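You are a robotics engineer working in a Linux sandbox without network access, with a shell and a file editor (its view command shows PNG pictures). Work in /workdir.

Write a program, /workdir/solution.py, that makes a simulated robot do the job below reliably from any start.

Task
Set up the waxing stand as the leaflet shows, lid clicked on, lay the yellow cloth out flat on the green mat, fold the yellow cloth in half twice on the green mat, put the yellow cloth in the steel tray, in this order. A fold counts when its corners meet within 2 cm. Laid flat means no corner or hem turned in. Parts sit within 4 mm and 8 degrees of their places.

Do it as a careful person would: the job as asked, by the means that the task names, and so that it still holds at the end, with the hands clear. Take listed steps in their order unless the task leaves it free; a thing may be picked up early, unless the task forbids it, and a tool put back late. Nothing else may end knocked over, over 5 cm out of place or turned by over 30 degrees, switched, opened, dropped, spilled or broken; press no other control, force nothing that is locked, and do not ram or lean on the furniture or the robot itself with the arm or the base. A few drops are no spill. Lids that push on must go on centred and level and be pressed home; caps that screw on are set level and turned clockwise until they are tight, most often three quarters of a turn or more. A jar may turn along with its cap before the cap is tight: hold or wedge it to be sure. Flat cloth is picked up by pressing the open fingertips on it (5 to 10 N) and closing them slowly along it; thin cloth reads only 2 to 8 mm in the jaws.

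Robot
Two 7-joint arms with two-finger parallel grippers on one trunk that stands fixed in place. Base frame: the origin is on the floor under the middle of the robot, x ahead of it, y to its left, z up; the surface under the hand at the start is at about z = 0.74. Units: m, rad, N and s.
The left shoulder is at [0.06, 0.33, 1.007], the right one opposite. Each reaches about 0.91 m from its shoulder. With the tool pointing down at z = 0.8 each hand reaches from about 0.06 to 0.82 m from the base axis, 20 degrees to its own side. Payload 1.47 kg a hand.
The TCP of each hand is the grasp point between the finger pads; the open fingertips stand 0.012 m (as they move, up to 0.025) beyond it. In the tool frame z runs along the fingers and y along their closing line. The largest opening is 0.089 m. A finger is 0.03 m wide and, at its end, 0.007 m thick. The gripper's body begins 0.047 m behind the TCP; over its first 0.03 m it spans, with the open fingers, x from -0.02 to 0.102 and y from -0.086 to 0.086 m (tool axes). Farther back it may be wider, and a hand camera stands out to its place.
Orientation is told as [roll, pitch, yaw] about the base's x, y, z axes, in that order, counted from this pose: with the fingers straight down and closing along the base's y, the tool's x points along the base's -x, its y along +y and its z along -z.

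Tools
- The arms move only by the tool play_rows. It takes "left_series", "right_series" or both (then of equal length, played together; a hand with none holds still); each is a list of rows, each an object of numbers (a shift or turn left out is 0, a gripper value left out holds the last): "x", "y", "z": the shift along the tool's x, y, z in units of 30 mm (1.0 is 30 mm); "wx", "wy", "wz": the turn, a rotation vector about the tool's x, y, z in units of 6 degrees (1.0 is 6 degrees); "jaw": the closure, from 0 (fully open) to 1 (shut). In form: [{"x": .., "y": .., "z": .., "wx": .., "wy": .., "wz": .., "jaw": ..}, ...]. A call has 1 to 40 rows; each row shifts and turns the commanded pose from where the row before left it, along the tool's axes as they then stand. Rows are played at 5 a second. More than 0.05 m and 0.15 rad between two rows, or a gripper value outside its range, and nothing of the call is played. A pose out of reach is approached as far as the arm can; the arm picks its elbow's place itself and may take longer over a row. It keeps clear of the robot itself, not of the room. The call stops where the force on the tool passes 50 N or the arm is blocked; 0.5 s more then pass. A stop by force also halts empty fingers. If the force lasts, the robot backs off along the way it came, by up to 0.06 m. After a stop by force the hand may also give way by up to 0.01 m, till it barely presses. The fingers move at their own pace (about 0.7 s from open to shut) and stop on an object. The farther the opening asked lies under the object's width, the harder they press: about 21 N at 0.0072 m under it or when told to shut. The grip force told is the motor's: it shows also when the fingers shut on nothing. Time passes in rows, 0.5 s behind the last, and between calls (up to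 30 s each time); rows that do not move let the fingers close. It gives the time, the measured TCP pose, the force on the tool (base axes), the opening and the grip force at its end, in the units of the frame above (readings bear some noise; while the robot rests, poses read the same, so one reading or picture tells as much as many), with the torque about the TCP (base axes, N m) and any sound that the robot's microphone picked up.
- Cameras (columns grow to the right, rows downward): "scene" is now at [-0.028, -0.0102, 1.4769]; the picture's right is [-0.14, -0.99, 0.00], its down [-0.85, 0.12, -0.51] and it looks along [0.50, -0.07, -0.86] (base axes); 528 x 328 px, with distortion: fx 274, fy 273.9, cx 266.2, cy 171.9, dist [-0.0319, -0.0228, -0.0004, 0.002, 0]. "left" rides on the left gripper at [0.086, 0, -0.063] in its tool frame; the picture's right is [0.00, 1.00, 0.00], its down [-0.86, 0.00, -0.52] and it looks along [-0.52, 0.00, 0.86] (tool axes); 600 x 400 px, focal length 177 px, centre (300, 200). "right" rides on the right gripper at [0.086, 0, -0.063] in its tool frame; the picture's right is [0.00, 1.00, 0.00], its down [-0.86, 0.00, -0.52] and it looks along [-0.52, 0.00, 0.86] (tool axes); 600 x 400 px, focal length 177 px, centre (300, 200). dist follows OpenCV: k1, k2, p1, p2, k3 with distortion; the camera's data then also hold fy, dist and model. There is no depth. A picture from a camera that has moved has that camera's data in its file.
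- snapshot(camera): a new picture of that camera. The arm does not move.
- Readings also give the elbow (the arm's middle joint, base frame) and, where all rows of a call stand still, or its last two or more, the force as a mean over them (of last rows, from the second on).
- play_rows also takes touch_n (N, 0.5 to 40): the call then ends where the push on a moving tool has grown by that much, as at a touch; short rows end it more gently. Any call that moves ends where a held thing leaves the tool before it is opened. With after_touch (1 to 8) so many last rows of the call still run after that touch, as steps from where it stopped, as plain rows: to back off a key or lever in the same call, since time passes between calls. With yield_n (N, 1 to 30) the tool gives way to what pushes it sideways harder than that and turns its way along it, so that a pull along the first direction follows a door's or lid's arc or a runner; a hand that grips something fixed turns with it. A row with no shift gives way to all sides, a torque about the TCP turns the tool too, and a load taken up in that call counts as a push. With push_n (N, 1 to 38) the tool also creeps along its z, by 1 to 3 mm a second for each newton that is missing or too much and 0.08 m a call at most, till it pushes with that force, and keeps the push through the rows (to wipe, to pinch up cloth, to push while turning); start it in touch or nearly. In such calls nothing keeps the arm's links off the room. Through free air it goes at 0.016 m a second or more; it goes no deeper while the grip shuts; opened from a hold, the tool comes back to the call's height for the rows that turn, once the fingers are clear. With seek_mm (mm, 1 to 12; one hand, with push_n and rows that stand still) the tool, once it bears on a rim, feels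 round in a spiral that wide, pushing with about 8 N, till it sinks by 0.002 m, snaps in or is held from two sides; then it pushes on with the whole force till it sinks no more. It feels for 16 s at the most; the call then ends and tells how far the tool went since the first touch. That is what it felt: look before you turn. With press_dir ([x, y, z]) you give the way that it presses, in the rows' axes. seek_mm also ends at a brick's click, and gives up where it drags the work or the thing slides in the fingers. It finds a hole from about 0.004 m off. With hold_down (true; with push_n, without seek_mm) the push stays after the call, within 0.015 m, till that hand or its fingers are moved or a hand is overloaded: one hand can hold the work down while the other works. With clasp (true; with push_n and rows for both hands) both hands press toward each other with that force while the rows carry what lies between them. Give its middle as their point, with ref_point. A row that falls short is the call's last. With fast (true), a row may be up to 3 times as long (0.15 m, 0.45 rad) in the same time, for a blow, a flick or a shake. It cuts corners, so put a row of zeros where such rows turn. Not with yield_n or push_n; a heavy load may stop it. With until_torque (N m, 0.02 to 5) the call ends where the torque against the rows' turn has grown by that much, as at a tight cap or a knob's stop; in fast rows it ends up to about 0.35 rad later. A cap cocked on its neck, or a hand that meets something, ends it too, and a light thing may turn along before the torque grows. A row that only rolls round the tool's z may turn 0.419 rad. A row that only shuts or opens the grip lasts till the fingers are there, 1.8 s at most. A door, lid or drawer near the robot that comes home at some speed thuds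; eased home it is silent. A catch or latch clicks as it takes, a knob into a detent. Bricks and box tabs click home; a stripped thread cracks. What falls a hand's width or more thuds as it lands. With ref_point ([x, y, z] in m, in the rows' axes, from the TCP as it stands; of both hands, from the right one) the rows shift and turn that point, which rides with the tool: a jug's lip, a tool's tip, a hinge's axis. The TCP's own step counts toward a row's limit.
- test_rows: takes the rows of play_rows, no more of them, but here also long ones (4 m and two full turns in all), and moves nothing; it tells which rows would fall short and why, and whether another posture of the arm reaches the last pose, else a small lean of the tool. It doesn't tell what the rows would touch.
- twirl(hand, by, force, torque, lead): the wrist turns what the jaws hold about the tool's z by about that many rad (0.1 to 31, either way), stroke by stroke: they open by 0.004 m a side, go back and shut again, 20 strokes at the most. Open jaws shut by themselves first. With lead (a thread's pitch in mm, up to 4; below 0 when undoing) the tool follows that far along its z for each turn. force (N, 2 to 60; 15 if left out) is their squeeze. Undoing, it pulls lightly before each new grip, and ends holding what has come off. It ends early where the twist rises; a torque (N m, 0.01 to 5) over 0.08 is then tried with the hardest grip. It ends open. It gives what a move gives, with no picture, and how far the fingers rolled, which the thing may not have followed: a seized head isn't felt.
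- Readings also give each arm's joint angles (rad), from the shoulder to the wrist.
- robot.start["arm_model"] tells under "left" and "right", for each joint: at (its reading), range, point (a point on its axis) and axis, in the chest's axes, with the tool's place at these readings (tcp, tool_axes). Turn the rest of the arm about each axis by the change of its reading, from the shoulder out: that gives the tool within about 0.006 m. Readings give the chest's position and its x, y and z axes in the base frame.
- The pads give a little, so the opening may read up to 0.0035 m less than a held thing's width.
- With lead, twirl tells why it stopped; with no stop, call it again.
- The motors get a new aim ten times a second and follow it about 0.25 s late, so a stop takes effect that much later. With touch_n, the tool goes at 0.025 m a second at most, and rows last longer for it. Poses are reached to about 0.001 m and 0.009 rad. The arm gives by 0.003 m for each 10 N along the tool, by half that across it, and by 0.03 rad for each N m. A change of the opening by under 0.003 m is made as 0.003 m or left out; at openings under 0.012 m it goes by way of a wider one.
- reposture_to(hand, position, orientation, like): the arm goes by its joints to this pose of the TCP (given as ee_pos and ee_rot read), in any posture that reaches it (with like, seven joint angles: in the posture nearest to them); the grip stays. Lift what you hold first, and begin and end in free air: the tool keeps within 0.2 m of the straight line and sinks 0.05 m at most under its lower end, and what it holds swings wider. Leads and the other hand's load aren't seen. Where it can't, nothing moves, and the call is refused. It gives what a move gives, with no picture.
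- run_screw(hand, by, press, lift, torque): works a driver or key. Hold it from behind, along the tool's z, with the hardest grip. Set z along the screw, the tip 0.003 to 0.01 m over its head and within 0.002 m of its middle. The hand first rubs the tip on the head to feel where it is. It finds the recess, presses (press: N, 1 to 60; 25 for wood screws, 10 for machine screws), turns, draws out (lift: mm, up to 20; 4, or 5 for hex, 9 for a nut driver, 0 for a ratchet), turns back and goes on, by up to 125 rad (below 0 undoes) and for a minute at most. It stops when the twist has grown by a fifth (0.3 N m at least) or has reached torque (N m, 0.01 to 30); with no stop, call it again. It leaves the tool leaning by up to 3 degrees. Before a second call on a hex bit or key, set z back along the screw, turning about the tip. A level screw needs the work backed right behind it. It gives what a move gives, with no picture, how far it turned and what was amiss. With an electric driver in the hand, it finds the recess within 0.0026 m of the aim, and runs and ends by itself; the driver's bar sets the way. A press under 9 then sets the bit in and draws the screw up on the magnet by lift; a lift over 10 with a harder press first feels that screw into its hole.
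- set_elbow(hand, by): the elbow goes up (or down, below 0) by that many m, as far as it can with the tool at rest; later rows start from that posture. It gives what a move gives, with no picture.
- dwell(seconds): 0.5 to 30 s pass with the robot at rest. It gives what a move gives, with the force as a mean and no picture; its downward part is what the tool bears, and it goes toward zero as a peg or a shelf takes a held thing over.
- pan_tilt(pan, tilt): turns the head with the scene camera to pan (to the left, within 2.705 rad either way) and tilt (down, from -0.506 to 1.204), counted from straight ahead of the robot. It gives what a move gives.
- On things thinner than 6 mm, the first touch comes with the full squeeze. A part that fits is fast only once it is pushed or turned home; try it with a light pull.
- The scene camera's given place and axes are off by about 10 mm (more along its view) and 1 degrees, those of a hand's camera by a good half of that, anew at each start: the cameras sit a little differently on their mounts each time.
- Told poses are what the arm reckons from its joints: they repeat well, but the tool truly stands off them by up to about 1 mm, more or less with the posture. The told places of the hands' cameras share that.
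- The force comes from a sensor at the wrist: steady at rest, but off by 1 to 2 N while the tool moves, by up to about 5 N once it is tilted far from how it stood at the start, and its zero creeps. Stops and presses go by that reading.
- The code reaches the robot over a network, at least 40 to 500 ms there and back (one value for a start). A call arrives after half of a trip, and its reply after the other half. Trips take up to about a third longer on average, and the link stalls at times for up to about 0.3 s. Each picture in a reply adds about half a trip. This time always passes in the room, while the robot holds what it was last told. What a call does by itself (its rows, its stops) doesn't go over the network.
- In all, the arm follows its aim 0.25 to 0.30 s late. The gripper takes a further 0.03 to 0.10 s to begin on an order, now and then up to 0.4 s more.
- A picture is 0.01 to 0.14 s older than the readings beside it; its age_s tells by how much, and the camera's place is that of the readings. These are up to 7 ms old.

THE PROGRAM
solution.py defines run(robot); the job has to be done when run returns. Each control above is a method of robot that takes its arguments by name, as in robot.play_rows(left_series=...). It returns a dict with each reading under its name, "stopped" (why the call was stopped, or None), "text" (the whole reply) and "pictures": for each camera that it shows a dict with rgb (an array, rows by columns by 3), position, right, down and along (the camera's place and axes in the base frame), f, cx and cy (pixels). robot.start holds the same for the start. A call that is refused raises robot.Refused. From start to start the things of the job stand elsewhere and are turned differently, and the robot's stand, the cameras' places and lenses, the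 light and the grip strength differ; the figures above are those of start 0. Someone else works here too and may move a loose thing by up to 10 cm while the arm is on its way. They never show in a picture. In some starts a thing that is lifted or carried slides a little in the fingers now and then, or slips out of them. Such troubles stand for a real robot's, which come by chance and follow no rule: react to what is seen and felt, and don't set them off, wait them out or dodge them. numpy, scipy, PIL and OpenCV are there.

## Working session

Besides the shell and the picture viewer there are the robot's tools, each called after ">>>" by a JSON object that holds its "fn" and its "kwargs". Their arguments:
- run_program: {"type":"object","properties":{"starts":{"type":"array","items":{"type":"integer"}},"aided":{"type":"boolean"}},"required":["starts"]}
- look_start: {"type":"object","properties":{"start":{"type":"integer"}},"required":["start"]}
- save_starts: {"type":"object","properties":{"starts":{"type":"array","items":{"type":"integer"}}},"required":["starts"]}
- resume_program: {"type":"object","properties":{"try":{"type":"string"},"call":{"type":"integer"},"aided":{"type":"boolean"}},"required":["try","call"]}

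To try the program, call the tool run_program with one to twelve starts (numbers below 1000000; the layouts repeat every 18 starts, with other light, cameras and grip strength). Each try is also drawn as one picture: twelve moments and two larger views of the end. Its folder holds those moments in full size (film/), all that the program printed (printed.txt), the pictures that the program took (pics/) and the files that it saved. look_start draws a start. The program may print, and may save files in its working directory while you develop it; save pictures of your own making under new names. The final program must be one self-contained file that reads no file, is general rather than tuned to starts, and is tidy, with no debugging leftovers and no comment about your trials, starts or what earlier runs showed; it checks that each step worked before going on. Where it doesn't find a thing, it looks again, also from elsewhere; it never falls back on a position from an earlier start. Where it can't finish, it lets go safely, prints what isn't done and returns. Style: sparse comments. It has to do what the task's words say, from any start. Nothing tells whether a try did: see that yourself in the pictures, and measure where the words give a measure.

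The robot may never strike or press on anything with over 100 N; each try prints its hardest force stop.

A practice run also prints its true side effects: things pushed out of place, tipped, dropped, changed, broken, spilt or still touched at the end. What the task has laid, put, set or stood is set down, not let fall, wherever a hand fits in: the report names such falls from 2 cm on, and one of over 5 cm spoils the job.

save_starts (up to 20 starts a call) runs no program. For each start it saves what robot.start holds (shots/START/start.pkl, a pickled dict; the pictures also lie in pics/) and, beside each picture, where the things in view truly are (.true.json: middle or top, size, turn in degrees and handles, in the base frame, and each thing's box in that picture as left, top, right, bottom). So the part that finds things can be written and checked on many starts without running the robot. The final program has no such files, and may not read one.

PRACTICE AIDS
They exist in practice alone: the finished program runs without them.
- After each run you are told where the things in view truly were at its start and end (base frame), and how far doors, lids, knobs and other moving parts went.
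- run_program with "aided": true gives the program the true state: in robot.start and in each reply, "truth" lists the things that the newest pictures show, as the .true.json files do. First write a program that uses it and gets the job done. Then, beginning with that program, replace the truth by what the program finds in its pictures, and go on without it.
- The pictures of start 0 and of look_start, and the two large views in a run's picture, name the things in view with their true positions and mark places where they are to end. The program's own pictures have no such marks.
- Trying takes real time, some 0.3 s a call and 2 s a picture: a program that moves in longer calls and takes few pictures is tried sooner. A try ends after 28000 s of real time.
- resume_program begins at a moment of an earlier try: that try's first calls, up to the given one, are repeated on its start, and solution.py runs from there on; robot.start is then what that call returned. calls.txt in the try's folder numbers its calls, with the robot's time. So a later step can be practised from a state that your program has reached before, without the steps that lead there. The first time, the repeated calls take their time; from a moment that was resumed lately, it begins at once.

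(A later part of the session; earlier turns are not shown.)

>>> {"fn": "run_program", "kwargs": {"starts": [126,127,129,131,134,135,136,137,138,139,141,143], "aided": true}}

```text
start 126: the program ran to its end; ended at 918 s after 457 calls; force stops 0; side effects: none; picture: runs/120_start126/film.png
truly, at the start (base frame, m): wax pot middle [0.537, 0.386, 0.769], turned -16.0 degrees; felt dauber middle [0.383, 0.382, 0.777], turned -5.0 degrees; billet rest middle [0.43, 0.245, 0.767], turned 23.0 degrees; billet rest middle [0.6, 0.287, 0.767], turned -104.0 degrees; sample billet middle [0.55, 0.465, 0.752], turned 175.0 degrees; pot lid middle [0.51, 0.237, 0.748], turned -161.0 degrees; yellow cloth middle [0.429, -0.445, 0.763], its own corners [[0.423, -0.402, 0.745], [0.339, -0.497, 0.774], [0.42, -0.467, 0.774], [0.565, -0.412, 0.741]], 28% lying open; green mat top [0.435, -0.055, 0.743], turned -90.0 degrees; wax tray top [0.403, -0.431, 0.744], turned -117.0 degrees; steel tray middle [0.403, -0.431, 0.752], turned -117.0 degrees
truly, at the end (base frame, m): wax pot middle [0.321, 0.364, 0.777], turned -20.0 degrees; felt dauber middle [0.32, 0.364, 0.811], turned -20.0 degrees; billet rest middle [0.32, 0.185, 0.775], turned -90.0 degrees; billet rest middle [0.32, 0.274, 0.775], turned -90.0 degrees; sample billet middle [0.32, 0.23, 0.8], turned -90.0 degrees; pot lid middle [0.321, 0.364, 0.806], turned -177.0 degrees; yellow cloth middle [0.502, -0.063, 0.745], its own corners [[0.352, 0.095, 0.744], [0.643, 0.088, 0.741], [0.64, -0.216, 0.741], [0.351, -0.222, 0.745]], 90% lying open; green mat top [0.435, -0.055, 0.743], turned -90.0 degrees; wax tray top [0.403, -0.431, 0.744], turned -117.0 degrees; steel tray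 middle [0.403, -0.431, 0.752], turned -117.0 degrees; leaflet middle [0.789, 0.153, 0.873], turned -90.0 degrees

start 127: the program ran to its end; ended at 995 s after 512 calls; force stops 0; side effects: none; picture: runs/120_start127/film.png
truly, at the start (base frame, m): wax pot middle [0.611, 0.297, 0.769], turned 100.0 degrees; felt dauber middle [0.787, 0.364, 0.777], turned -57.0 degrees; billet rest middle [0.67, 0.366, 0.767], turned 3.0 degrees; billet rest middle [0.548, 0.354, 0.767], turned 21.0 degrees; sample billet middle [0.752, 0.532, 0.752], turned 158.0 degrees; pot lid middle [0.632, 0.469, 0.748], turned 85.0 degrees; yellow cloth middle [0.579, -0.31, 0.763], its own corners [[0.543, -0.287, 0.745], [0.561, -0.412, 0.774], [0.59, -0.331, 0.774], [0.642, -0.185, 0.741]], 28% lying open; green mat top [0.585, 0.045, 0.743], turned -90.0 degrees; wax tray top [0.551, -0.322, 0.744], turned -67.0 degrees; steel tray middle [0.551, -0.322, 0.752], turned -67.0 degrees
truly, at the end (base frame, m): wax pot middle [0.471, 0.465, 0.777], turned 105.0 degrees; felt dauber middle [0.472, 0.464, 0.811], turned -68.0 degrees; billet rest middle [0.47, 0.285, 0.775], turned 90.0 degrees; billet rest middle [0.471, 0.375, 0.775], turned 90.0 degrees; sample billet middle [0.471, 0.329, 0.8], turned -90.0 degrees; pot lid middle [0.471, 0.465, 0.806], turned 102.0 degrees; yellow cloth middle [0.641, -0.004, 0.753], its own corners [[0.624, 0.077, 0.774], [0.698, -0.06, 0.744], [0.733, -0.145, 0.748], [0.491, 0.02, 0.755]], 37% lying open; green mat top [0.585, 0.045, 0.743], turned -90.0 degrees; wax tray top [0.551, -0.322, 0.744], turned -67.0 degrees; steel tray middle [0.551, -0.322, 0.752], turned -67.0 degrees; leaflet middle [0.961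, 0.299, 0.873], turned -91.0 degrees

start 129: the program ran to its end; ended at 692 s after 344 calls; force stops 0; side effects: none; picture: runs/120_start129/film.png
truly, at the start (base frame, m): wax pot middle [0.668, 0.324, 0.769], turned -151.0 degrees; felt dauber middle [0.482, 0.424, 0.777], turned -149.0 degrees; billet rest middle [0.518, 0.512, 0.767], turned -102.0 degrees; billet rest middle [0.57, 0.411, 0.767], turned -175.0 degrees; sample billet middle [0.655, 0.567, 0.752], turned -101.0 degrees; pot lid middle [0.642, 0.42, 0.748], turned -179.0 degrees; yellow cloth middle [0.484, -0.259, 0.763], its own corners [[0.457, -0.226, 0.745], [0.436, -0.351, 0.774], [0.489, -0.282, 0.774], [0.582, -0.158, 0.741]], 28% lying open; green mat top [0.485, 0.095, 0.743], turned -90.0 degrees; wax tray top [0.454, -0.261, 0.744], turned -84.0 degrees; steel tray middle [0.454, -0.261, 0.752], turned -84.0 degrees
truly, at the end (base frame, m): wax pot middle [0.371, 0.516, 0.777], turned -156.0 degrees; felt dauber middle [0.37, 0.515, 0.811], turned -150.0 degrees; billet rest middle [0.371, 0.335, 0.775], turned -90.0 degrees; billet rest middle [0.371, 0.425, 0.775], turned -90.0 degrees; sample billet middle [0.371, 0.379, 0.8], turned 90.0 degrees; pot lid middle [0.371, 0.516, 0.806], turned -179.0 degrees; yellow cloth middle [0.454, -0.269, 0.747], its own corners [[0.373, -0.203, 0.75], [0.371, -0.204, 0.746], [0.373, -0.202, 0.746], [0.374, -0.203, 0.745]], 26% lying open; green mat top [0.485, 0.095, 0.743], turned -90.0 degrees; wax tray top [0.454, -0.261, 0.744], turned -84.0 degrees; steel tray middle [0.454, -0.261, 0.752], turned -84.0 degrees

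start 131: the program ran to its end; ended at 968 s after 457 calls; force stops 0; side effects: none; picture: runs/120_start131/film.png
truly, at the start (base frame, m): wax pot middle [0.645, 0.593, 0.769], turned 171.0 degrees; felt dauber middle [0.558, 0.319, 0.777], turned 96.0 degrees; billet rest middle [0.49, 0.291, 0.767], turned -19.0 degrees; billet rest middle [0.683, 0.303, 0.767], turned 90.0 degrees; sample billet middle [0.665, 0.46, 0.752], turned 140.0 degrees; pot lid middle [0.53, 0.524, 0.748], turned 108.0 degrees; yellow cloth middle [0.611, -0.279, 0.763], its own corners [[0.587, -0.243, 0.745], [0.553, -0.365, 0.774], [0.613, -0.302, 0.774], [0.719, -0.189, 0.741]], 28% lying open; green mat top [0.535, 0.045, 0.743], turned -90.0 degrees; wax tray top [0.581, -0.278, 0.744], turned -90.0 degrees; steel tray middle [0.581, -0.278, 0.752], turned -90.0 degrees
truly, at the end (base frame, m): wax pot middle [0.421, 0.466, 0.777], turned 171.0 degrees; felt dauber middle [0.421, 0.467, 0.811], turned 90.0 degrees; billet rest middle [0.42, 0.285, 0.775], turned 91.0 degrees; billet rest middle [0.419, 0.376, 0.775], turned 90.0 degrees; sample billet middle [0.42, 0.33, 0.8], turned 90.0 degrees; pot lid middle [0.421, 0.466, 0.806], turned 105.0 degrees; yellow cloth middle [0.448, 0.044, 0.748], its own corners [[0.358, -0.086, 0.75], [0.327, 0.171, 0.751], [0.58, 0.201, 0.744], [0.6, -0.114, 0.744]], 78% lying open; green mat top [0.535, 0.045, 0.743], turned -90.0 degrees; wax tray top [0.581, -0.278, 0.744], turned -90.0 degrees; steel tray middle [0.581, -0.278, 0.752], turned -90.0 degrees; leaflet middle [0.892, 0.435, 0.873], turned -91.0 degrees

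start 134: the program ran to its end; ended at 943 s after 445 calls; force stops 0; side effects: none; picture: runs/120_start134/film.png
truly, at the start (base frame, m): wax pot middle [0.471, 0.232, 0.769], turned -89.0 degrees; felt dauber middle [0.387, 0.569, 0.777], turned -8.0 degrees; billet rest middle [0.611, 0.266, 0.767], turned -148.0 degrees; billet rest middle [0.477, 0.403, 0.767], turned 87.0 degrees; sample billet middle [0.57, 0.505, 0.752], turned 125.0 degrees; pot lid middle [0.507, 0.325, 0.748], turned -149.0 degrees; yellow cloth middle [0.564, -0.359, 0.763], its own corners [[0.53, -0.333, 0.745], [0.536, -0.46, 0.774], [0.573, -0.382, 0.775], [0.639, -0.241, 0.741]], 28% lying open; green mat top [0.485, -0.005, 0.743], turned -90.0 degrees; wax tray top [0.535, -0.368, 0.744], turned -72.0 degrees; steel tray middle [0.535, -0.368, 0.752], turned -72.0 degrees
truly, at the end (base frame, m): wax pot middle [0.37, 0.414, 0.777], turned -89.0 degrees; felt dauber middle [0.371, 0.414, 0.811], turned -13.0 degrees; billet rest middle [0.369, 0.234, 0.775], turned -90.0 degrees; billet rest middle [0.37, 0.324, 0.775], turned 90.0 degrees; sample billet middle [0.369, 0.279, 0.8], turned -90.0 degrees; pot lid middle [0.37, 0.414, 0.806], turned -119.0 degrees; yellow cloth middle [0.492, -0.018, 0.746], its own corners [[0.427, 0.065, 0.749], [0.424, 0.066, 0.745], [0.42, 0.061, 0.744], [0.419, 0.052, 0.744]], 26% lying open; green mat top [0.485, -0.005, 0.743], turned -90.0 degrees; wax tray top [0.535, -0.368, 0.744], turned -72.0 degrees; steel tray middle [0.535, -0.368, 0.752], turned -72.0 degrees

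start 135: the program ran to its end; ended at 933 s after 440 calls; force stops 0; side effects: none; picture: runs/120_start135/film.png
truly, at the start (base frame, m): wax pot middle [0.485, 0.148, 0.769], turned -152.0 degrees; felt dauber middle [0.293, 0.392, 0.777], turned 164.0 degrees; billet rest middle [0.426, 0.244, 0.767], turned 126.0 degrees; billet rest middle [0.558, 0.216, 0.767], turned 167.0 degrees; sample billet middle [0.392, 0.393, 0.752], turned 78.0 degrees; pot lid middle [0.371, 0.15, 0.748], turned 165.0 degrees; yellow cloth middle [0.448, -0.466, 0.763], its own corners [[0.429, -0.427, 0.745], [0.38, -0.544, 0.774], [0.447, -0.49, 0.774], [0.566, -0.39, 0.741]], 28% lying open; green mat top [0.385, -0.105, 0.743], turned -90.0 degrees; leaflet middle [0.729, 0.172, 0.873], turned -80.0 degrees; steel tray middle [0.418, -0.461, 0.752], turned -98.0 degrees
truly, at the end (base frame, m): wax pot middle [0.269, 0.315, 0.777], turned -152.0 degrees; felt dauber middle [0.271, 0.315, 0.811], turned 179.0 degrees; billet rest middle [0.27, 0.135, 0.775], turned 90.0 degrees; billet rest middle [0.269, 0.225, 0.775], turned -90.0 degrees; sample billet middle [0.269, 0.181, 0.8], turned -90.0 degrees; pot lid middle [0.269, 0.315, 0.806], turned 75.0 degrees; yellow cloth middle [0.457, -0.115, 0.746], its own corners [[0.588, -0.267, 0.741], [0.311, -0.27, 0.755], [0.303, 0.042, 0.744], [0.594, 0.037, 0.741]], 89% lying open; green mat top [0.385, -0.105, 0.743], turned -90.0 degrees; wax tray top [0.418, -0.461, 0.744], turned -98.0 degrees; steel tray middle [0.418, -0.461, 0.752], turned -98.0 degrees; leaflet middle [0.729, 0.172, 0.873], turned -80.0 degrees

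start 136: the program ran to its end; ended at 685 s after 357 calls; force stops 0; side effects: none; picture: runs/120_start136/film.png
truly, at the start (base frame, m): wax pot middle [0.689, 0.415, 0.769], turned -100.0 degrees; felt dauber middle [0.52, 0.531, 0.777], turned 131.0 degrees; billet rest middle [0.529, 0.301, 0.767], turned -112.0 degrees; billet rest middle [0.659, 0.318, 0.767], turned -106.0 degrees; sample billet middle [0.657, 0.25, 0.752], turned 3.0 degrees; pot lid middle [0.588, 0.406, 0.748], turned 67.0 degrees; yellow cloth middle [0.496, -0.368, 0.763], its own corners [[0.472, -0.333, 0.745], [0.438, -0.454, 0.774], [0.498, -0.392, 0.774], [0.604, -0.28, 0.741]], 28% lying open; green mat top [0.535, -0.005, 0.743], turned -90.0 degrees; steel tray middle [0.466, -0.368, 0.752], turned -91.0 degrees
truly, at the end (base frame, m): wax pot middle [0.42, 0.416, 0.777], turned -105.0 degrees; felt dauber middle [0.42, 0.417, 0.811], turned 131.0 degrees; billet rest middle [0.421, 0.236, 0.775], turned -90.0 degrees; billet rest middle [0.421, 0.325, 0.775], turned -90.0 degrees; sample billet middle [0.421, 0.279, 0.8], turned 90.0 degrees; pot lid middle [0.42, 0.416, 0.806], turned 66.0 degrees; yellow cloth middle [0.464, -0.379, 0.747], its own corners [[0.393, -0.296, 0.748], [0.393, -0.305, 0.749], [0.393, -0.304, 0.745], [0.397, -0.298, 0.746]], 25% lying open; green mat top [0.535, -0.005, 0.743], turned -90.0 degrees; wax tray top [0.466, -0.368, 0.744], turned -91.0 degrees; steel tray middle [0.466, -0.368, 0.752], turned -91.0 degrees

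start 137: the program ran to its end; ended at 922 s after 422 calls; force stops 0; side effects: none; picture: runs/120_start137/film.png
truly, at the start (base frame, m): wax pot middle [0.614, 0.203, 0.769], turned -5.0 degrees; felt dauber middle [0.618, 0.379, 0.777], turned 164.0 degrees; billet rest middle [0.637, 0.287, 0.767], turned -31.0 degrees; billet rest middle [0.711, 0.268, 0.767], turned 129.0 degrees; sample billet middle [0.748, 0.431, 0.752], turned -36.0 degrees; pot lid middle [0.711, 0.193, 0.748], turned 0.0 degrees; yellow cloth middle [0.639, -0.41, 0.763], its own corners [[0.602, -0.388, 0.745], [0.623, -0.513, 0.774], [0.651, -0.431, 0.774], [0.699, -0.283, 0.741]], 28% lying open; green mat top [0.585, -0.055, 0.743], turned -90.0 degrees; steel tray middle [0.612, -0.422, 0.752], turned -66.0 degrees
truly, at the end (base frame, m): wax pot middle [0.47, 0.366, 0.777], turned -34.0 degrees; felt dauber middle [0.47, 0.366, 0.811], turned 164.0 degrees; billet rest middle [0.47, 0.185, 0.775], turned -90.0 degrees; billet rest middle [0.47, 0.276, 0.775], turned 90.0 degrees; sample billet middle [0.47, 0.229, 0.8], turned -90.0 degrees; pot lid middle [0.47, 0.366, 0.806], turned 46.0 degrees; yellow cloth middle [0.634, -0.073, 0.746], its own corners [[0.76, 0.086, 0.744], [0.477, 0.079, 0.744], [0.489, -0.237, 0.747], [0.761, -0.207, 0.743]], 89% lying open; green mat top [0.585, -0.055, 0.743], turned -90.0 degrees; wax tray top [0.612, -0.422, 0.744], turned -66.0 degrees; steel tray middle [0.612, -0.422, 0.752], turned -66.0 degrees; leaflet middle [0.943, 0.22, 0.873], turned -93.0 degrees

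start 138: the program ran to its end; ended at 648 s after 335 calls; force stops 0; side effects: none; picture: runs/120_start138/film.png
truly, at the start (base frame, m): wax pot middle [0.582, 0.282, 0.769], turned 9.0 degrees; felt dauber middle [0.607, 0.411, 0.777], turned -156.0 degrees; billet rest middle [0.574, 0.196, 0.767], turned 105.0 degrees; billet rest middle [0.786, 0.067, 0.767], turned 92.0 degrees; sample billet middle [0.707, 0.271, 0.752], turned -21.0 degrees; pot lid middle [0.728, 0.413, 0.748], turned -49.0 degrees; yellow cloth middle [0.616, -0.408, 0.763], its own corners [[0.575, -0.395, 0.745], [0.622, -0.512, 0.774], [0.632, -0.426, 0.775], [0.647, -0.272, 0.741]], 28% lying open; green mat top [0.535, -0.055, 0.743], turned -90.0 degrees; wax tray top [0.592, -0.426, 0.744], turned -53.0 degrees; steel tray middle [0.592, -0.426, 0.752], turned -53.0 degrees
truly, at the end (base frame, m): wax pot middle [0.421, 0.365, 0.777], turned 12.0 degrees; felt dauber middle [0.421, 0.366, 0.811], turned -165.0 degrees; billet rest middle [0.42, 0.185, 0.775], turned 90.0 degrees; billet rest middle [0.421, 0.275, 0.775], turned 90.0 degrees; sample billet middle [0.42, 0.231, 0.8], turned 90.0 degrees; pot lid middle [0.421, 0.365, 0.806], turned -45.0 degrees; yellow cloth middle [0.592, -0.426, 0.747], its own corners [[0.49, -0.401, 0.745], [0.493, -0.405, 0.748], [0.486, -0.397, 0.748], [0.489, -0.395, 0.747]], 26% lying open; green mat top [0.535, -0.055, 0.743], turned -90.0 degrees; wax tray top [0.592, -0.426, 0.744], turned -53.0 degrees; steel tray middle [0.592, -0.426, 0.752], turned -53.0 degrees

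start 139: the program ran to its end; ended at 993 s after 460 calls; force stops 0; side effects: none; picture: runs/120_start139/film.png
truly, at the start (base frame, m): wax pot middle [0.39, 0.065, 0.769], turned 144.0 degrees; felt dauber middle [0.352, 0.239, 0.777], turned 171.0 degrees; billet rest middle [0.474, 0.129, 0.767], turned 16.0 degrees; billet rest middle [0.513, 0.044, 0.767], turned 92.0 degrees; sample billet middle [0.462, 0.292, 0.752], turned -26.0 degrees; pot lid middle [0.39, 0.167, 0.748], turned 93.0 degrees; yellow cloth middle [0.413, -0.596, 0.763], its own corners [[0.402, -0.554, 0.745], [0.33, -0.658, 0.774], [0.407, -0.619, 0.774], [0.544, -0.546, 0.741]], 28% lying open; green mat top [0.385, -0.205, 0.743], turned -90.0 degrees; wax tray top [0.385, -0.585, 0.744], turned -110.0 degrees; steel tray middle [0.385, -0.585, 0.752], turned -110.0 degrees; leaflet middle [0.706, 0.081, 0.873], turned -84.0 degrees
truly, at the end (base frame, m): wax pot middle [0.271, 0.214, 0.777], turned 129.0 degrees; felt dauber middle [0.271, 0.215, 0.811], turned 178.0 degrees; billet rest middle [0.27, 0.034, 0.775], turned 90.0 degrees; billet rest middle [0.27, 0.125, 0.775], turned 90.0 degrees; sample billet middle [0.271, 0.081, 0.8], turned -90.0 degrees; pot lid middle [0.271, 0.214, 0.806], turned 119.0 degrees; yellow cloth middle [0.372, -0.269, 0.753], its own corners [[0.457, -0.243, 0.744], [0.444, -0.185, 0.746], [0.426, -0.218, 0.757], [0.304, -0.384, 0.744]], 26% lying open; green mat top [0.385, -0.205, 0.743], turned -90.0 degrees; wax tray top [0.385, -0.585, 0.744], turned -110.0 degrees; steel tray middle [0.385, -0.585, 0.752], turned -110.0 degrees; leaflet middle [0.706, 0.081, 0.873], turned -84.0 degrees

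start 141: the program ran to its end; ended at 612 s after 346 calls; force stops 0; side effects: none; picture: runs/120_start141/film.png
truly, at the start (base frame, m): wax pot middle [0.618, 0.297, 0.769], turned -79.0 degrees; felt dauber middle [0.806, 0.278, 0.777], turned -155.0 degrees; billet rest middle [0.751, 0.431, 0.767], turned -137.0 degrees; billet rest middle [0.618, 0.213, 0.767], turned -84.0 degrees; sample billet middle [0.627, 0.474, 0.752], turned 157.0 degrees; pot lid middle [0.714, 0.281, 0.748], turned 77.0 degrees; yellow cloth middle [0.678, -0.36, 0.763], its own corners [[0.659, -0.321, 0.745], [0.608, -0.437, 0.774], [0.676, -0.383, 0.774], [0.797, -0.286, 0.741]], 28% lying open; green mat top [0.635, -0.005, 0.743], turned -90.0 degrees
truly, at the end (base frame, m): wax pot middle [0.52, 0.414, 0.777], turned -74.0 degrees; felt dauber middle [0.521, 0.413, 0.811], turned -155.0 degrees; billet rest middle [0.52, 0.324, 0.775], turned -90.0 degrees; billet rest middle [0.52, 0.234, 0.775], turned -90.0 degrees; sample billet middle [0.52, 0.279, 0.8], turned -90.0 degrees; pot lid middle [0.52, 0.414, 0.806], turned 46.0 degrees; yellow cloth middle [0.645, -0.351, 0.747], its own corners [[0.585, -0.264, 0.745], [0.584, -0.273, 0.748], [0.587, -0.258, 0.745], [0.588, -0.259, 0.745]], 26% lying open; green mat top [0.635, -0.005, 0.743], turned -90.0 degrees; wax tray top [0.648, -0.355, 0.744], turned -99.0 degrees; steel tray middle [0.648, -0.355, 0.752], turned -99.0 degrees

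start 143: the program ran to its end; ended at 963 s after 466 calls; force stops 3, the hardest at 60 N; side effects: none; picture: runs/120_start143/film.png
truly, at the start (base frame, m): wax pot middle [0.663, 0.2, 0.769], turned -87.0 degrees; felt dauber middle [0.683, 0.424, 0.777], turned 177.0 degrees; billet rest middle [0.796, 0.21, 0.767], turned 28.0 degrees; billet rest middle [0.88, 0.437, 0.767], turned -88.0 degrees; sample billet middle [0.722, 0.504, 0.752], turned 179.0 degrees; pot lid middle [0.678, 0.349, 0.748], turned 13.0 degrees; yellow cloth middle [0.692, -0.397, 0.763], its own corners [[0.659, -0.37, 0.745], [0.662, -0.496, 0.774], [0.7, -0.42, 0.775], [0.769, -0.28, 0.741]], 28% lying open; green mat top [0.685, -0.055, 0.743], turned -90.0 degrees; steel tray middle [0.663, -0.405, 0.752], turned -74.0 degrees
truly, at the end (base frame, m): wax pot middle [0.571, 0.364, 0.777], turned -87.0 degrees; felt dauber middle [0.57, 0.364, 0.811], turned 177.0 degrees; billet rest middle [0.569, 0.275, 0.775], turned 90.0 degrees; billet rest middle [0.57, 0.184, 0.775], turned -90.0 degrees; sample billet middle [0.569, 0.231, 0.8], turned -90.0 degrees; pot lid middle [0.571, 0.364, 0.806], turned 74.0 degrees; yellow cloth middle [0.541, -0.037, 0.74], its own corners [[0.469, 0.123, 0.707], [0.502, -0.17, 0.744], [0.697, -0.182, 0.749], [0.624, 0.041, 0.744]], 55% lying open; green mat top [0.685, -0.055, 0.743], turned -90.0 degrees; wax tray top [0.663, -0.405, 0.744], turned -74.0 degrees; steel tray middle [0.663, -0.405, 0.752], turned -74.0 degrees
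```

```bash
cd /workdir; ./st.sh 120
```

```text
== 120_start126 assembled 386 kind 0 
  #264 rough 0.81/22 anew 0.91/25 tug 1.0/7 flat? 1.02 [4 5 2 3] [[-2 -3 -0][-1 -1 -2]] True missed fold_once 
  #312 F1 0.95 [283, 308] flat? 0.977 [3 4 1 3] [[ 9 8 26][-5 -2 -4]] True tug 0.98/11 flat? 0.992 [3 4 1 3] [[ 3 5 16][-3 -4 -4]] True 
  #342 rough 0.89/25 anew 0.9/25 tug 0.99/10 flat? 1.016 [3 5 4 4] [[-3 -1 -1][ 1 -1 -6]] True missed fold_once 
  #393 F1 0.95 [283, 303] flat? 0.97 [4 3 2 4] [[10 10 27][-7 -0 -5]] True tug 0.98/12 flat? 0.993 [4 5 1 3] [[ 4 5 14][-3 -1 -5]] True missed fold_once 
  #423 F1 0.94 [282, 301] flat? 0.967 [3 3 2 2] [[13 12 28][-7 -2 -4]] True tug 0.97/15 flat? 0.983 [4 3 1 3] [[ 6 9 20][-4 -3 -4]] True 
  #457 rough 0.9/25 CRASH
== 120_start127 assembled 282 kind 1 
  #232 rough 0.76/26 missed lay_anew tug 0.76/26 
  #258 rough 0.75/15 anew 0.9/24 tug 1.0/4 flat? 1.03 [3 4 3 2] [[-2 -3 -4][-8 -4 -2]] True 
  #306 F1 0.51 [1, 4] over [1 2 7 5] 0.518 missed fold_again FOLD2 0.45 max283 slipped open_up the hands are in the way of each other 
  #436 rough 0.37/42 missed lay_anew tug 0.37/42 missed lay_anew missed open_up 
  #512 rough 0.37/49 CRASH
== 120_start129 assembled 323 kind 0 
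  #230 rough 0.83/23 anew 0.89/25 tug 0.99/7 flat? 1.017 [4 7 2 4] [[-1 -1 -3][ 2 -0 -7]] True 
  #281 F1 0.5 [2, 3] over [-1 5 10 4] 0.517 FOLD2 0.27 max14 over [5 9 5 4] 0.27 over [5 9 5 4] 0.27 FOLD2 0.26 max10 over [11 7 12 -0] 0.265 TRAY 0.26 max5 rim -20 over [-1 3 -0 -1] 0.25 DONE 692
== 120_start131 assembled 329 kind 2 
  #256 rough 0.9/12 anew 0.9/26 tug 1.0/7 flat? 1.024 [5 2 5 3] [[-2 -1 -3][-7 -4 1]] True 
  #303 F1 0.51 [2, 2] over [7 4 8 3] 0.52 FOLD2 0.27 max36 over [ 7 22 -5 5] 0.277 over [ 7 22 -5 5] 0.277 FOLD2 0.27 max41 over [ 7 20 -0 -1] 0.28 
  #457 rough 0.78/39 CRASH
== 120_start134 assembled 284 kind 2 
  #206 rough 0.82/20 anew 0.93/25 tug 0.99/7 flat? 1.018 [3 6 4 6] [[-2 -2 -4][-0 -0 -5]] True missed fold_once 
  #261 F1 0.95 [284, 306] flat? 0.973 [4 6 3 4] [[ 7 8 24][-5 1 -7]] True tug 0.97/12 flat? 0.991 [4 5 3 5] [[ 2 6 14][-2 -1 -7]] True missed fold_once 
  #296 F1 0.95 [280, 306] flat? 0.969 [4 5 2 5] [[15 11 27][-6 -1 -7]] True tug 0.96/12 flat? 0.98 [4 5 2 4] [[ 5 9 20][-3 -3 -7]] True 
  #328 rough 0.88/26 anew 0.89/26 tug 1.0/7 flat? 1.021 [4 4 4 5] [[-3 -0 -3][-1 -2 -6]] True missed fold_once 
  #374 F1 0.94 [286, 302] flat? 0.968 [4 4 4 5] [[17 14 25][-6 -2 -8]] True tug 0.97/12 flat? 0.985 [3 5 5 5] [[ 9 10 13][-3 -3 -8]] True 
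  #404 F1 0.51 [2, 3] over [2 4 9 5] 0.518 FOLD2 0.26 max16 over [4 7 6 3] 0.264 over [4 7 6 3] 0.264 CRASH
== 120_start135 assembled 315 kind 0 
  #221 rough 0.85/21 anew 0.9/26 tug 0.97/15 flat? 0.999 [4 5 7 5] [[-2 2 6][-0 -1 -6]] True 
  #269 F1 0.5 [1, 2] over [ 0 6 11 6] 0.516 FOLD2 0.25 max14 over [ 3 10 7 4] 0.272 over [ 3 10 7 4] 0.272 FOLD2 0.28 max53 over [10 -2 18 1] 0.289 
  #392 rough 0.79/26 anew 0.88/29 tug 0.92/23 flat? 0.961 [ 5 4 7 10] [[-1 24 7][-1 -1 -1]] True 
  #440 rough 0.89/24 CRASH
== 120_start136 assembled 342 kind 1 
  #252 rough 0.83/23 anew 0.87/26 tug 0.99/9 flat? 1.023 [2 4 5 4] [[-0 -0 -3][-8 -2 1]] True 
  #300 F1 0.5 [3, 6] over [ 0 6 11 5] 0.52 FOLD2 0.26 max13 over [8 6 6 5] 0.267 over [8 6 6 5] 0.267 TRAY 0.25 max9 rim -22 over [-6 -3 0 -7] 0.238 DONE 684
== 120_start137 assembled 313 kind 2 
  #226 rough 0.83/15 anew 0.91/25 tug 1.0/6 flat? 1.022 [4 3 3 3] [[-3 -3 -5][-9 -2 1]] True 
  #275 F1 0.51 [2, 4] over [3 4 8 4] 0.52 FOLD2 0.26 max16 over [12 8 6 6] 0.272 over [12 8 6 6] 0.272 FOLD2 0.25 max12 over [ 2 3 14 1] 0.261 
  #403 rough 0.84/23 anew 0.89/27 CRASH
== 120_start138 assembled 296 kind 0 
  #226 rough 0.84/14 anew 0.91/25 tug 1.0/4 flat? 1.021 [2 4 3 3] [[-1 -2 -2][-5 -2 -2]] True 
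  #279 F1 0.5 [1, 3] over [1 4 5 3] 0.514 FOLD2 0.26 max13 over [5 4 6 4] 0.263 over [5 4 6 4] 0.263 TRAY 0.26 max11 rim -22 over [-5 -2 3 -9] 0.245 DONE 648
== 120_start139 assembled 286 kind 1 slipped open_up the hands are in the way of each other 
  #234 rough 0.27/43 missed lay_anew tug 0.27/43 missed lay_anew missed open_up 
  #294 rough 0.27/49 missed lay_anew tug 0.27/49 missed lay_anew missed open_up 
  #390 rough 0.34/35 missed lay_anew tug 0.34/35 missed open_up 
  #460 rough 0.26/40 CRASH
== 120_start141 assembled 293 kind 0 
  #246 rough 0.82/14 anew 0.9/26 tug 1.0/4 flat? 1.02 [4 3 4 2] [[-1 -2 -5][-5 -1 -1]] True 
  #295 F1 0.53 [2, 2] over [1 7 5 3] 0.517 FOLD2 0.26 max11 over [3 9 7 0] 0.264 over [3 9 7 0] 0.264 TRAY 0.26 max16 rim -25 over [-0 -0 7 -5] 0.245 DONE 612
== 120_start143 unwind left [ 1.19 0.28 -0.94 2.48 -0.46 -0.08 0.8 ] assembled 266 kind 2 slipped open_up the hands are in the way of each other 
  #208 rough 0.35/28 missed lay_anew tug 0.35/28 missed lay_anew 
  #305 rough 0.74/28 missed lay_anew tug 0.74/28 missed lay_anew missed open_up 
  #364 rough 0.3/45 missed lay_anew tug 0.3/45 <reach x3> FORCE FORCE FORCE 
  #466 rough 0.55/22 CRASH
```

```bash
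cd /workdir; for s in 126 134 129 135 131; do echo == $s; awk '/flat\?/{on=1} on' runs/120_start$s/log.txt | grep -v "elbow\|zero" | grep -A1 "imbal\|pinched\|lifted\|lengths\|missed" | grep -v "^--" | cut -c1-220 | head -${n:-34}; n=16; done
```

```text
== 126
 589.0 #296   imbalance [ 0.14 -0.37] [(7.8), (9.7)]
 590.5 #297   imbalance [ 0.32 -0.24] [(7.7), (9.1)]
 592.1 #298   imbalance [ 0.37 -0.06] [(9.7), (8.8)]
 593.7 #299   imbalance [-0.13 -0.29] [(9.4), (8.9)]
 595.4 #300   imbalance [ 0.07 -0.08] [(9.5), (8.6)]
 605.0 #301 pinched [(([0.4592, 0.0804, 0.769 ]), ([-0., -0.]), 0.0043), (([ 0.4602, -0.2081,  0.7683]), ([-0.01,  0.  ]), 0.0)]
 606.1 #302    >> play_rows ['stopped in row 3 (right hand): the held thing left the tool; the commanded pose is now the measured one']
 606.1 #302 lifted [0.002, 0.0]
 606.1 #302    TRUE  [[0.315, 0.098, 0.745], [0.599, 0.098, 0.744], [0.612, -0.219, 0.744], [0.304, -0.219, 0.744]] open 0.96 top 0.762 d01 12 23 30 02 13 [284, 317, 308, 317, 434, 433]
 612.3 #305   imbalance [-0.15 -0.21] [(8.3), (6.5)]
 615.8 #306   imbalance [ 0.18 -0.2 ] [(8.6), (7.4)]
 617.0 #307    >> play_rows ['stopped in row 2 (left hand): the held thing left the tool; the commanded pose is now the measured one']
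 617.0 #307 STAGE missed fold_once
 622.8 #312 survey 0.977 True blunt [3. 4. 1. 3.] sides [315. 281. 314. 305.]
 649.1 #326   imbalance [ 0.38 -0.67] [(9.6), (8.8)]
 650.7 #327   imbalance [ 0.03 -0.25] [(9.2), (9.8)]
 659.7 #328 pinched [(([0.5848, 0.0819, 0.7691]), ([ 0., -0.]), 0.0056), (([ 0.5874, -0.2079,  0.7687]), ([0., 0.]), 0.0043)]
 661.1 #329 lifted [0.002, 0.002]
 661.1 #329    TRUE  [[0.313, 0.094, 0.745], [0.595, 0.096, 0.744], [0.596, -0.219, 0.744], [0.316, -0.222, 0.745]] open 0.92 top 0.763 d01 12 23 30 02 13 [282, 315, 280, 316, 422, 423]
 692.1 #345   imbalance [ 0.42 -0.26] [(8.7), (9.0)]
 693.9 #346   imbalance [ 0.1  -0.17] [(8.5), (11.3)]
 701.7 #347 pinched [(([0.3849, 0.0816, 0.7694]), ([-0., -0.]), 0.0076), (([ 0.3801, -0.2072,  0.7688]), ([-0.01, -0.  ]), 0.002)]
 703.6 #348 lifted [0.002, 0.002]
 703.6 #348    TRUE  [[0.37, 0.093, 0.744], [0.642, 0.089, 0.741], [0.637, -0.214, 0.741], [0.37, -0.22, 0.744]] open 0.84 top 0.768 d01 12 23 30 02 13 [272, 303, 267, 313, 407, 412]
 749.1 #373   imbalance [ 0.84 -0.29] [(7.9), (8.9)]
 750.7 #374   imbalance [-0.14 -0.54] [(9.2), (8.6)]
 752.3 #375   imbalance [-0.02  0.07] [(9.2), (8.5)]
 760.1 #376 pinched [(([0.46  , 0.0799, 0.7692]), ([-0.01, -0.01]), 0.0052), (([ 0.4586, -0.2075,  0.7682]), ([-0.01,  0.  ]), 0.0)]
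 761.3 #377    >> play_rows ['stopped in row 3 (right hand): the held thing left the tool; the commanded pose is now the measured one']
 761.3 #377 lifted [0.002, 0.0]
 761.3 #377    TRUE  [[0.316, 0.097, 0.744], [0.601, 0.098, 0.744], [0.609, -0.22, 0.744], [0.306, -0.22, 0.744]] open 0.95 top 0.76 d01 12 23 30 02 13 [285, 318, 303, 317, 432, 434]
 767.1 #380   imbalance [ 0.06 -0.26] [(8.7), (7.2)]
 768.7 #381   imbalance [-0.18 -0.35] [(6.9), (7.4)]
 770.3 #382   imbalance [-0.29 -0.16] [(6.9), (7.0)]
== 134
 511.2 #241   imbalance [ 0.77 -0.63] [(8.3), (8.4)]
 512.9 #242   imbalance [-0.38  0.24] [(7.8), (7.8)]
 514.5 #243   imbalance [0.1  0.09] [(8.0), (9.4)]
 522.4 #244 pinched [(([0.5126, 0.1305, 0.7683]), ([-0.01, -0.  ]), 0.0044), (([ 0.5118, -0.1581,  0.7683]), ([-0.01, -0.  ]), 0.0)]
 523.7 #245    >> play_rows ['stopped in row 3 (right hand): the held thing left the tool; the commanded pose is now the measured one']
 523.7 #245 lifted [0.0021, 0.0]
 523.7 #245    TRUE  [[0.368, 0.152, 0.745], [0.655, 0.147, 0.744], [0.661, -0.17, 0.744], [0.355, -0.165, 0.744]] open 0.96 top 0.759 d01 12 23 30 02 13 [287, 317, 306, 317, 435, 433]
 530.6 #248   imbalance [0.72 0.34] [(7.8), (8.0)]
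 532.2 #249   imbalance [-0.47  0.59] [(6.7), (6.9)]
 533.9 #250   imbalance [-0.23  0.34] [(7.4), (7.1)]
 535.6 #251   imbalance [-0.23  0.31] [(7.4), (7.0)]
 537.3 #252   imbalance [-0.67  0.34] [(5.6), (7.0)]
 543.2 #254   imbalance [0.26 0.08] [(6.8), (6.5)]
 544.9 #255   imbalance [ 0.11 -0.09] [(6.9), (8.6)]
 546.2 #256 STAGE missed fold_once
 552.0 #261 survey 0.973 True blunt [4. 6. 3. 4.] sides [315. 283. 314. 303.]
== 129
 534.1 #263   imbalance [0.31 0.01] [(8.7), (8.1)]
 535.6 #264   imbalance [ 0.26 -0.19] [(8.8), (8.1)]
 537.2 #265   imbalance [ 0.23 -0.06] [(8.9), (8.1)]
 540.4 #266 pinched [(([0.5116, 0.2303, 0.7688]), ([ 0., -0.]), 0.002), (([ 0.5059, -0.0569,  0.7688]), ([ 0., -0.]), 0.002)]
 541.7 #267 lifted [0.002, 0.002]
 541.7 #267    TRUE  [[0.368, 0.248, 0.745], [0.654, 0.243, 0.744], [0.65, -0.074, 0.744], [0.363, -0.069, 0.744]] open 0.92 top 0.764 d01 12 23 30 02 13 [286, 317, 287, 317, 428, 427]
 541.7 #268   lengths left [145. 145.]
 541.7 #268    TRUE  [[0.368, 0.248, 0.745], [0.654, 0.243, 0.744], [0.65, -0.074, 0.744], [0.363, -0.069, 0.744]] open 0.92 top 0.764 d01 12 23 30 02 13 [286, 317, 287, 317, 428, 427]
 541.7 #269   lengths right [143. 142.]
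 541.7 #269    TRUE  [[0.368, 0.248, 0.745], [0.654, 0.243, 0.744], [0.65, -0.074, 0.744], [0.363, -0.069, 0.744]] open 0.92 top 0.764 d01 12 23 30 02 13 [286, 317, 287, 317, 428, 427]
 573.4 #285   imbalance [-0.08] [(5.7)]
 587.7 #291   imbalance [-0.23] [(6.2)]
 587.7 #292 STAGE rocked open 0.5 [2, 316, 6, 310, 315, 311] xy [1, 316, 6, 310, 315, 311] z [2, 0, 0, 1] top 11
 590.3 #293   imbalance [-1.   -0.16] [(7.2), (6.0)]
 591.8 #294   imbalance [ 0.28 -0.37] [(6.9), (7.1)]
 593.3 #295   imbalance [0.27 0.  ] [(7.4), (6.8)]
== 135
 518.8 #251   imbalance [ 0.07 -0.53] [(7.3), (9.9)]
 520.5 #252   imbalance [0.28 0.23] [(8.9), (9.6)]
 522.2 #253   imbalance [0.23 0.05] [(8.9), (9.7)]
 531.5 #254 pinched [(([0.4083, 0.0285, 0.7689]), ([ 0., -0.]), 0.002), (([ 0.4116, -0.2591,  0.769 ]), ([-0.  ,  0.01]), 0.0044)]
 532.9 #255 lifted [0.002, 0.0015]
 532.9 #255    TRUE  [[0.264, 0.042, 0.744], [0.551, 0.044, 0.744], [0.555, -0.272, 0.744], [0.267, -0.275, 0.745]] open 0.92 top 0.762 d01 12 23 30 02 13 [287, 316, 288, 317, 428, 427]
 532.9 #256   lengths left [143. 148.]
 532.9 #256    TRUE  [[0.264, 0.042, 0.744], [0.551, 0.044, 0.744], [0.555, -0.272, 0.744], [0.267, -0.275, 0.745]] open 0.92 top 0.762 d01 12 23 30 02 13 [287, 316, 288, 317, 428, 427]
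 532.9 #257   lengths right [145. 145.]
 532.9 #257    TRUE  [[0.264, 0.042, 0.744], [0.551, 0.044, 0.744], [0.555, -0.272, 0.744], [0.267, -0.275, 0.745]] open 0.92 top 0.762 d01 12 23 30 02 13 [287, 316, 288, 317, 428, 427]
 565.6 #273   imbalance [-0.57] [(6.8)]
 567.2 #274   imbalance [0.7] [(6.5)]
 569.0 #275   imbalance [-0.11] [(6.6)]
 584.4 #281   imbalance [0.14] [(5.9)]
 584.4 #282 STAGE rocked open 0.5 [3, 317, 4, 311, 314, 314] xy [3, 317, 4, 311, 314, 314] z [1, 0, 0, 1] top 13
 587.1 #283   imbalance [-0.46  0.29] [(8.5), (5.7)]
== 131
 587.6 #286   imbalance [ 0.52 -0.67] [(9.7), (9.9)]
 589.2 #287   imbalance [-0.01 -0.12] [(9.2), (9.5)]
 598.2 #288 pinched [(([0.5142, 0.1836, 0.7694]), ([-0.,  0.]), 0.0041), (([ 0.5177, -0.1094,  0.7683]), ([-0.01, -0.  ]), 0.0035)]
 599.5 #289 lifted [0.0019, 0.0019]
 599.5 #289    TRUE  [[0.371, -0.124, 0.744], [0.369, 0.195, 0.744], [0.657, 0.196, 0.744], [0.658, -0.121, 0.744]] open 0.92 top 0.762 d01 12 23 30 02 13 [319, 288, 317, 287, 429, 428]
 599.5 #290   lengths left [142. 146.]
 599.5 #290    TRUE  [[0.371, -0.124, 0.744], [0.369, 0.195, 0.744], [0.657, 0.196, 0.744], [0.658, -0.121, 0.744]] open 0.92 top 0.762 d01 12 23 30 02 13 [319, 288, 317, 287, 429, 428]
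 599.5 #291   lengths right [142. 146.]
 599.5 #291    TRUE  [[0.371, -0.124, 0.744], [0.369, 0.195, 0.744], [0.657, 0.196, 0.744], [0.658, -0.121, 0.744]] open 0.92 top 0.762 d01 12 23 30 02 13 [319, 288, 317, 287, 429, 428]
 630.5 #307   imbalance [-0.02] [(7.9)]
 645.0 #313   imbalance [-0.63] [(6.8)]
 646.6 #314   imbalance [0.79] [(4.8)]
 648.2 #315   imbalance [-0.28] [(6.1)]
 649.8 #316   imbalance [-0.35] [(6.2)]
 651.4 #317   imbalance [-0.37] [(5.9)]
 652.9 #319 STAGE rocked open 0.51 [311, 5, 318, 7, 313, 316] xy [311, 4, 318, 6, 313, 316] z [2, 2, 1, 0] top 11
```

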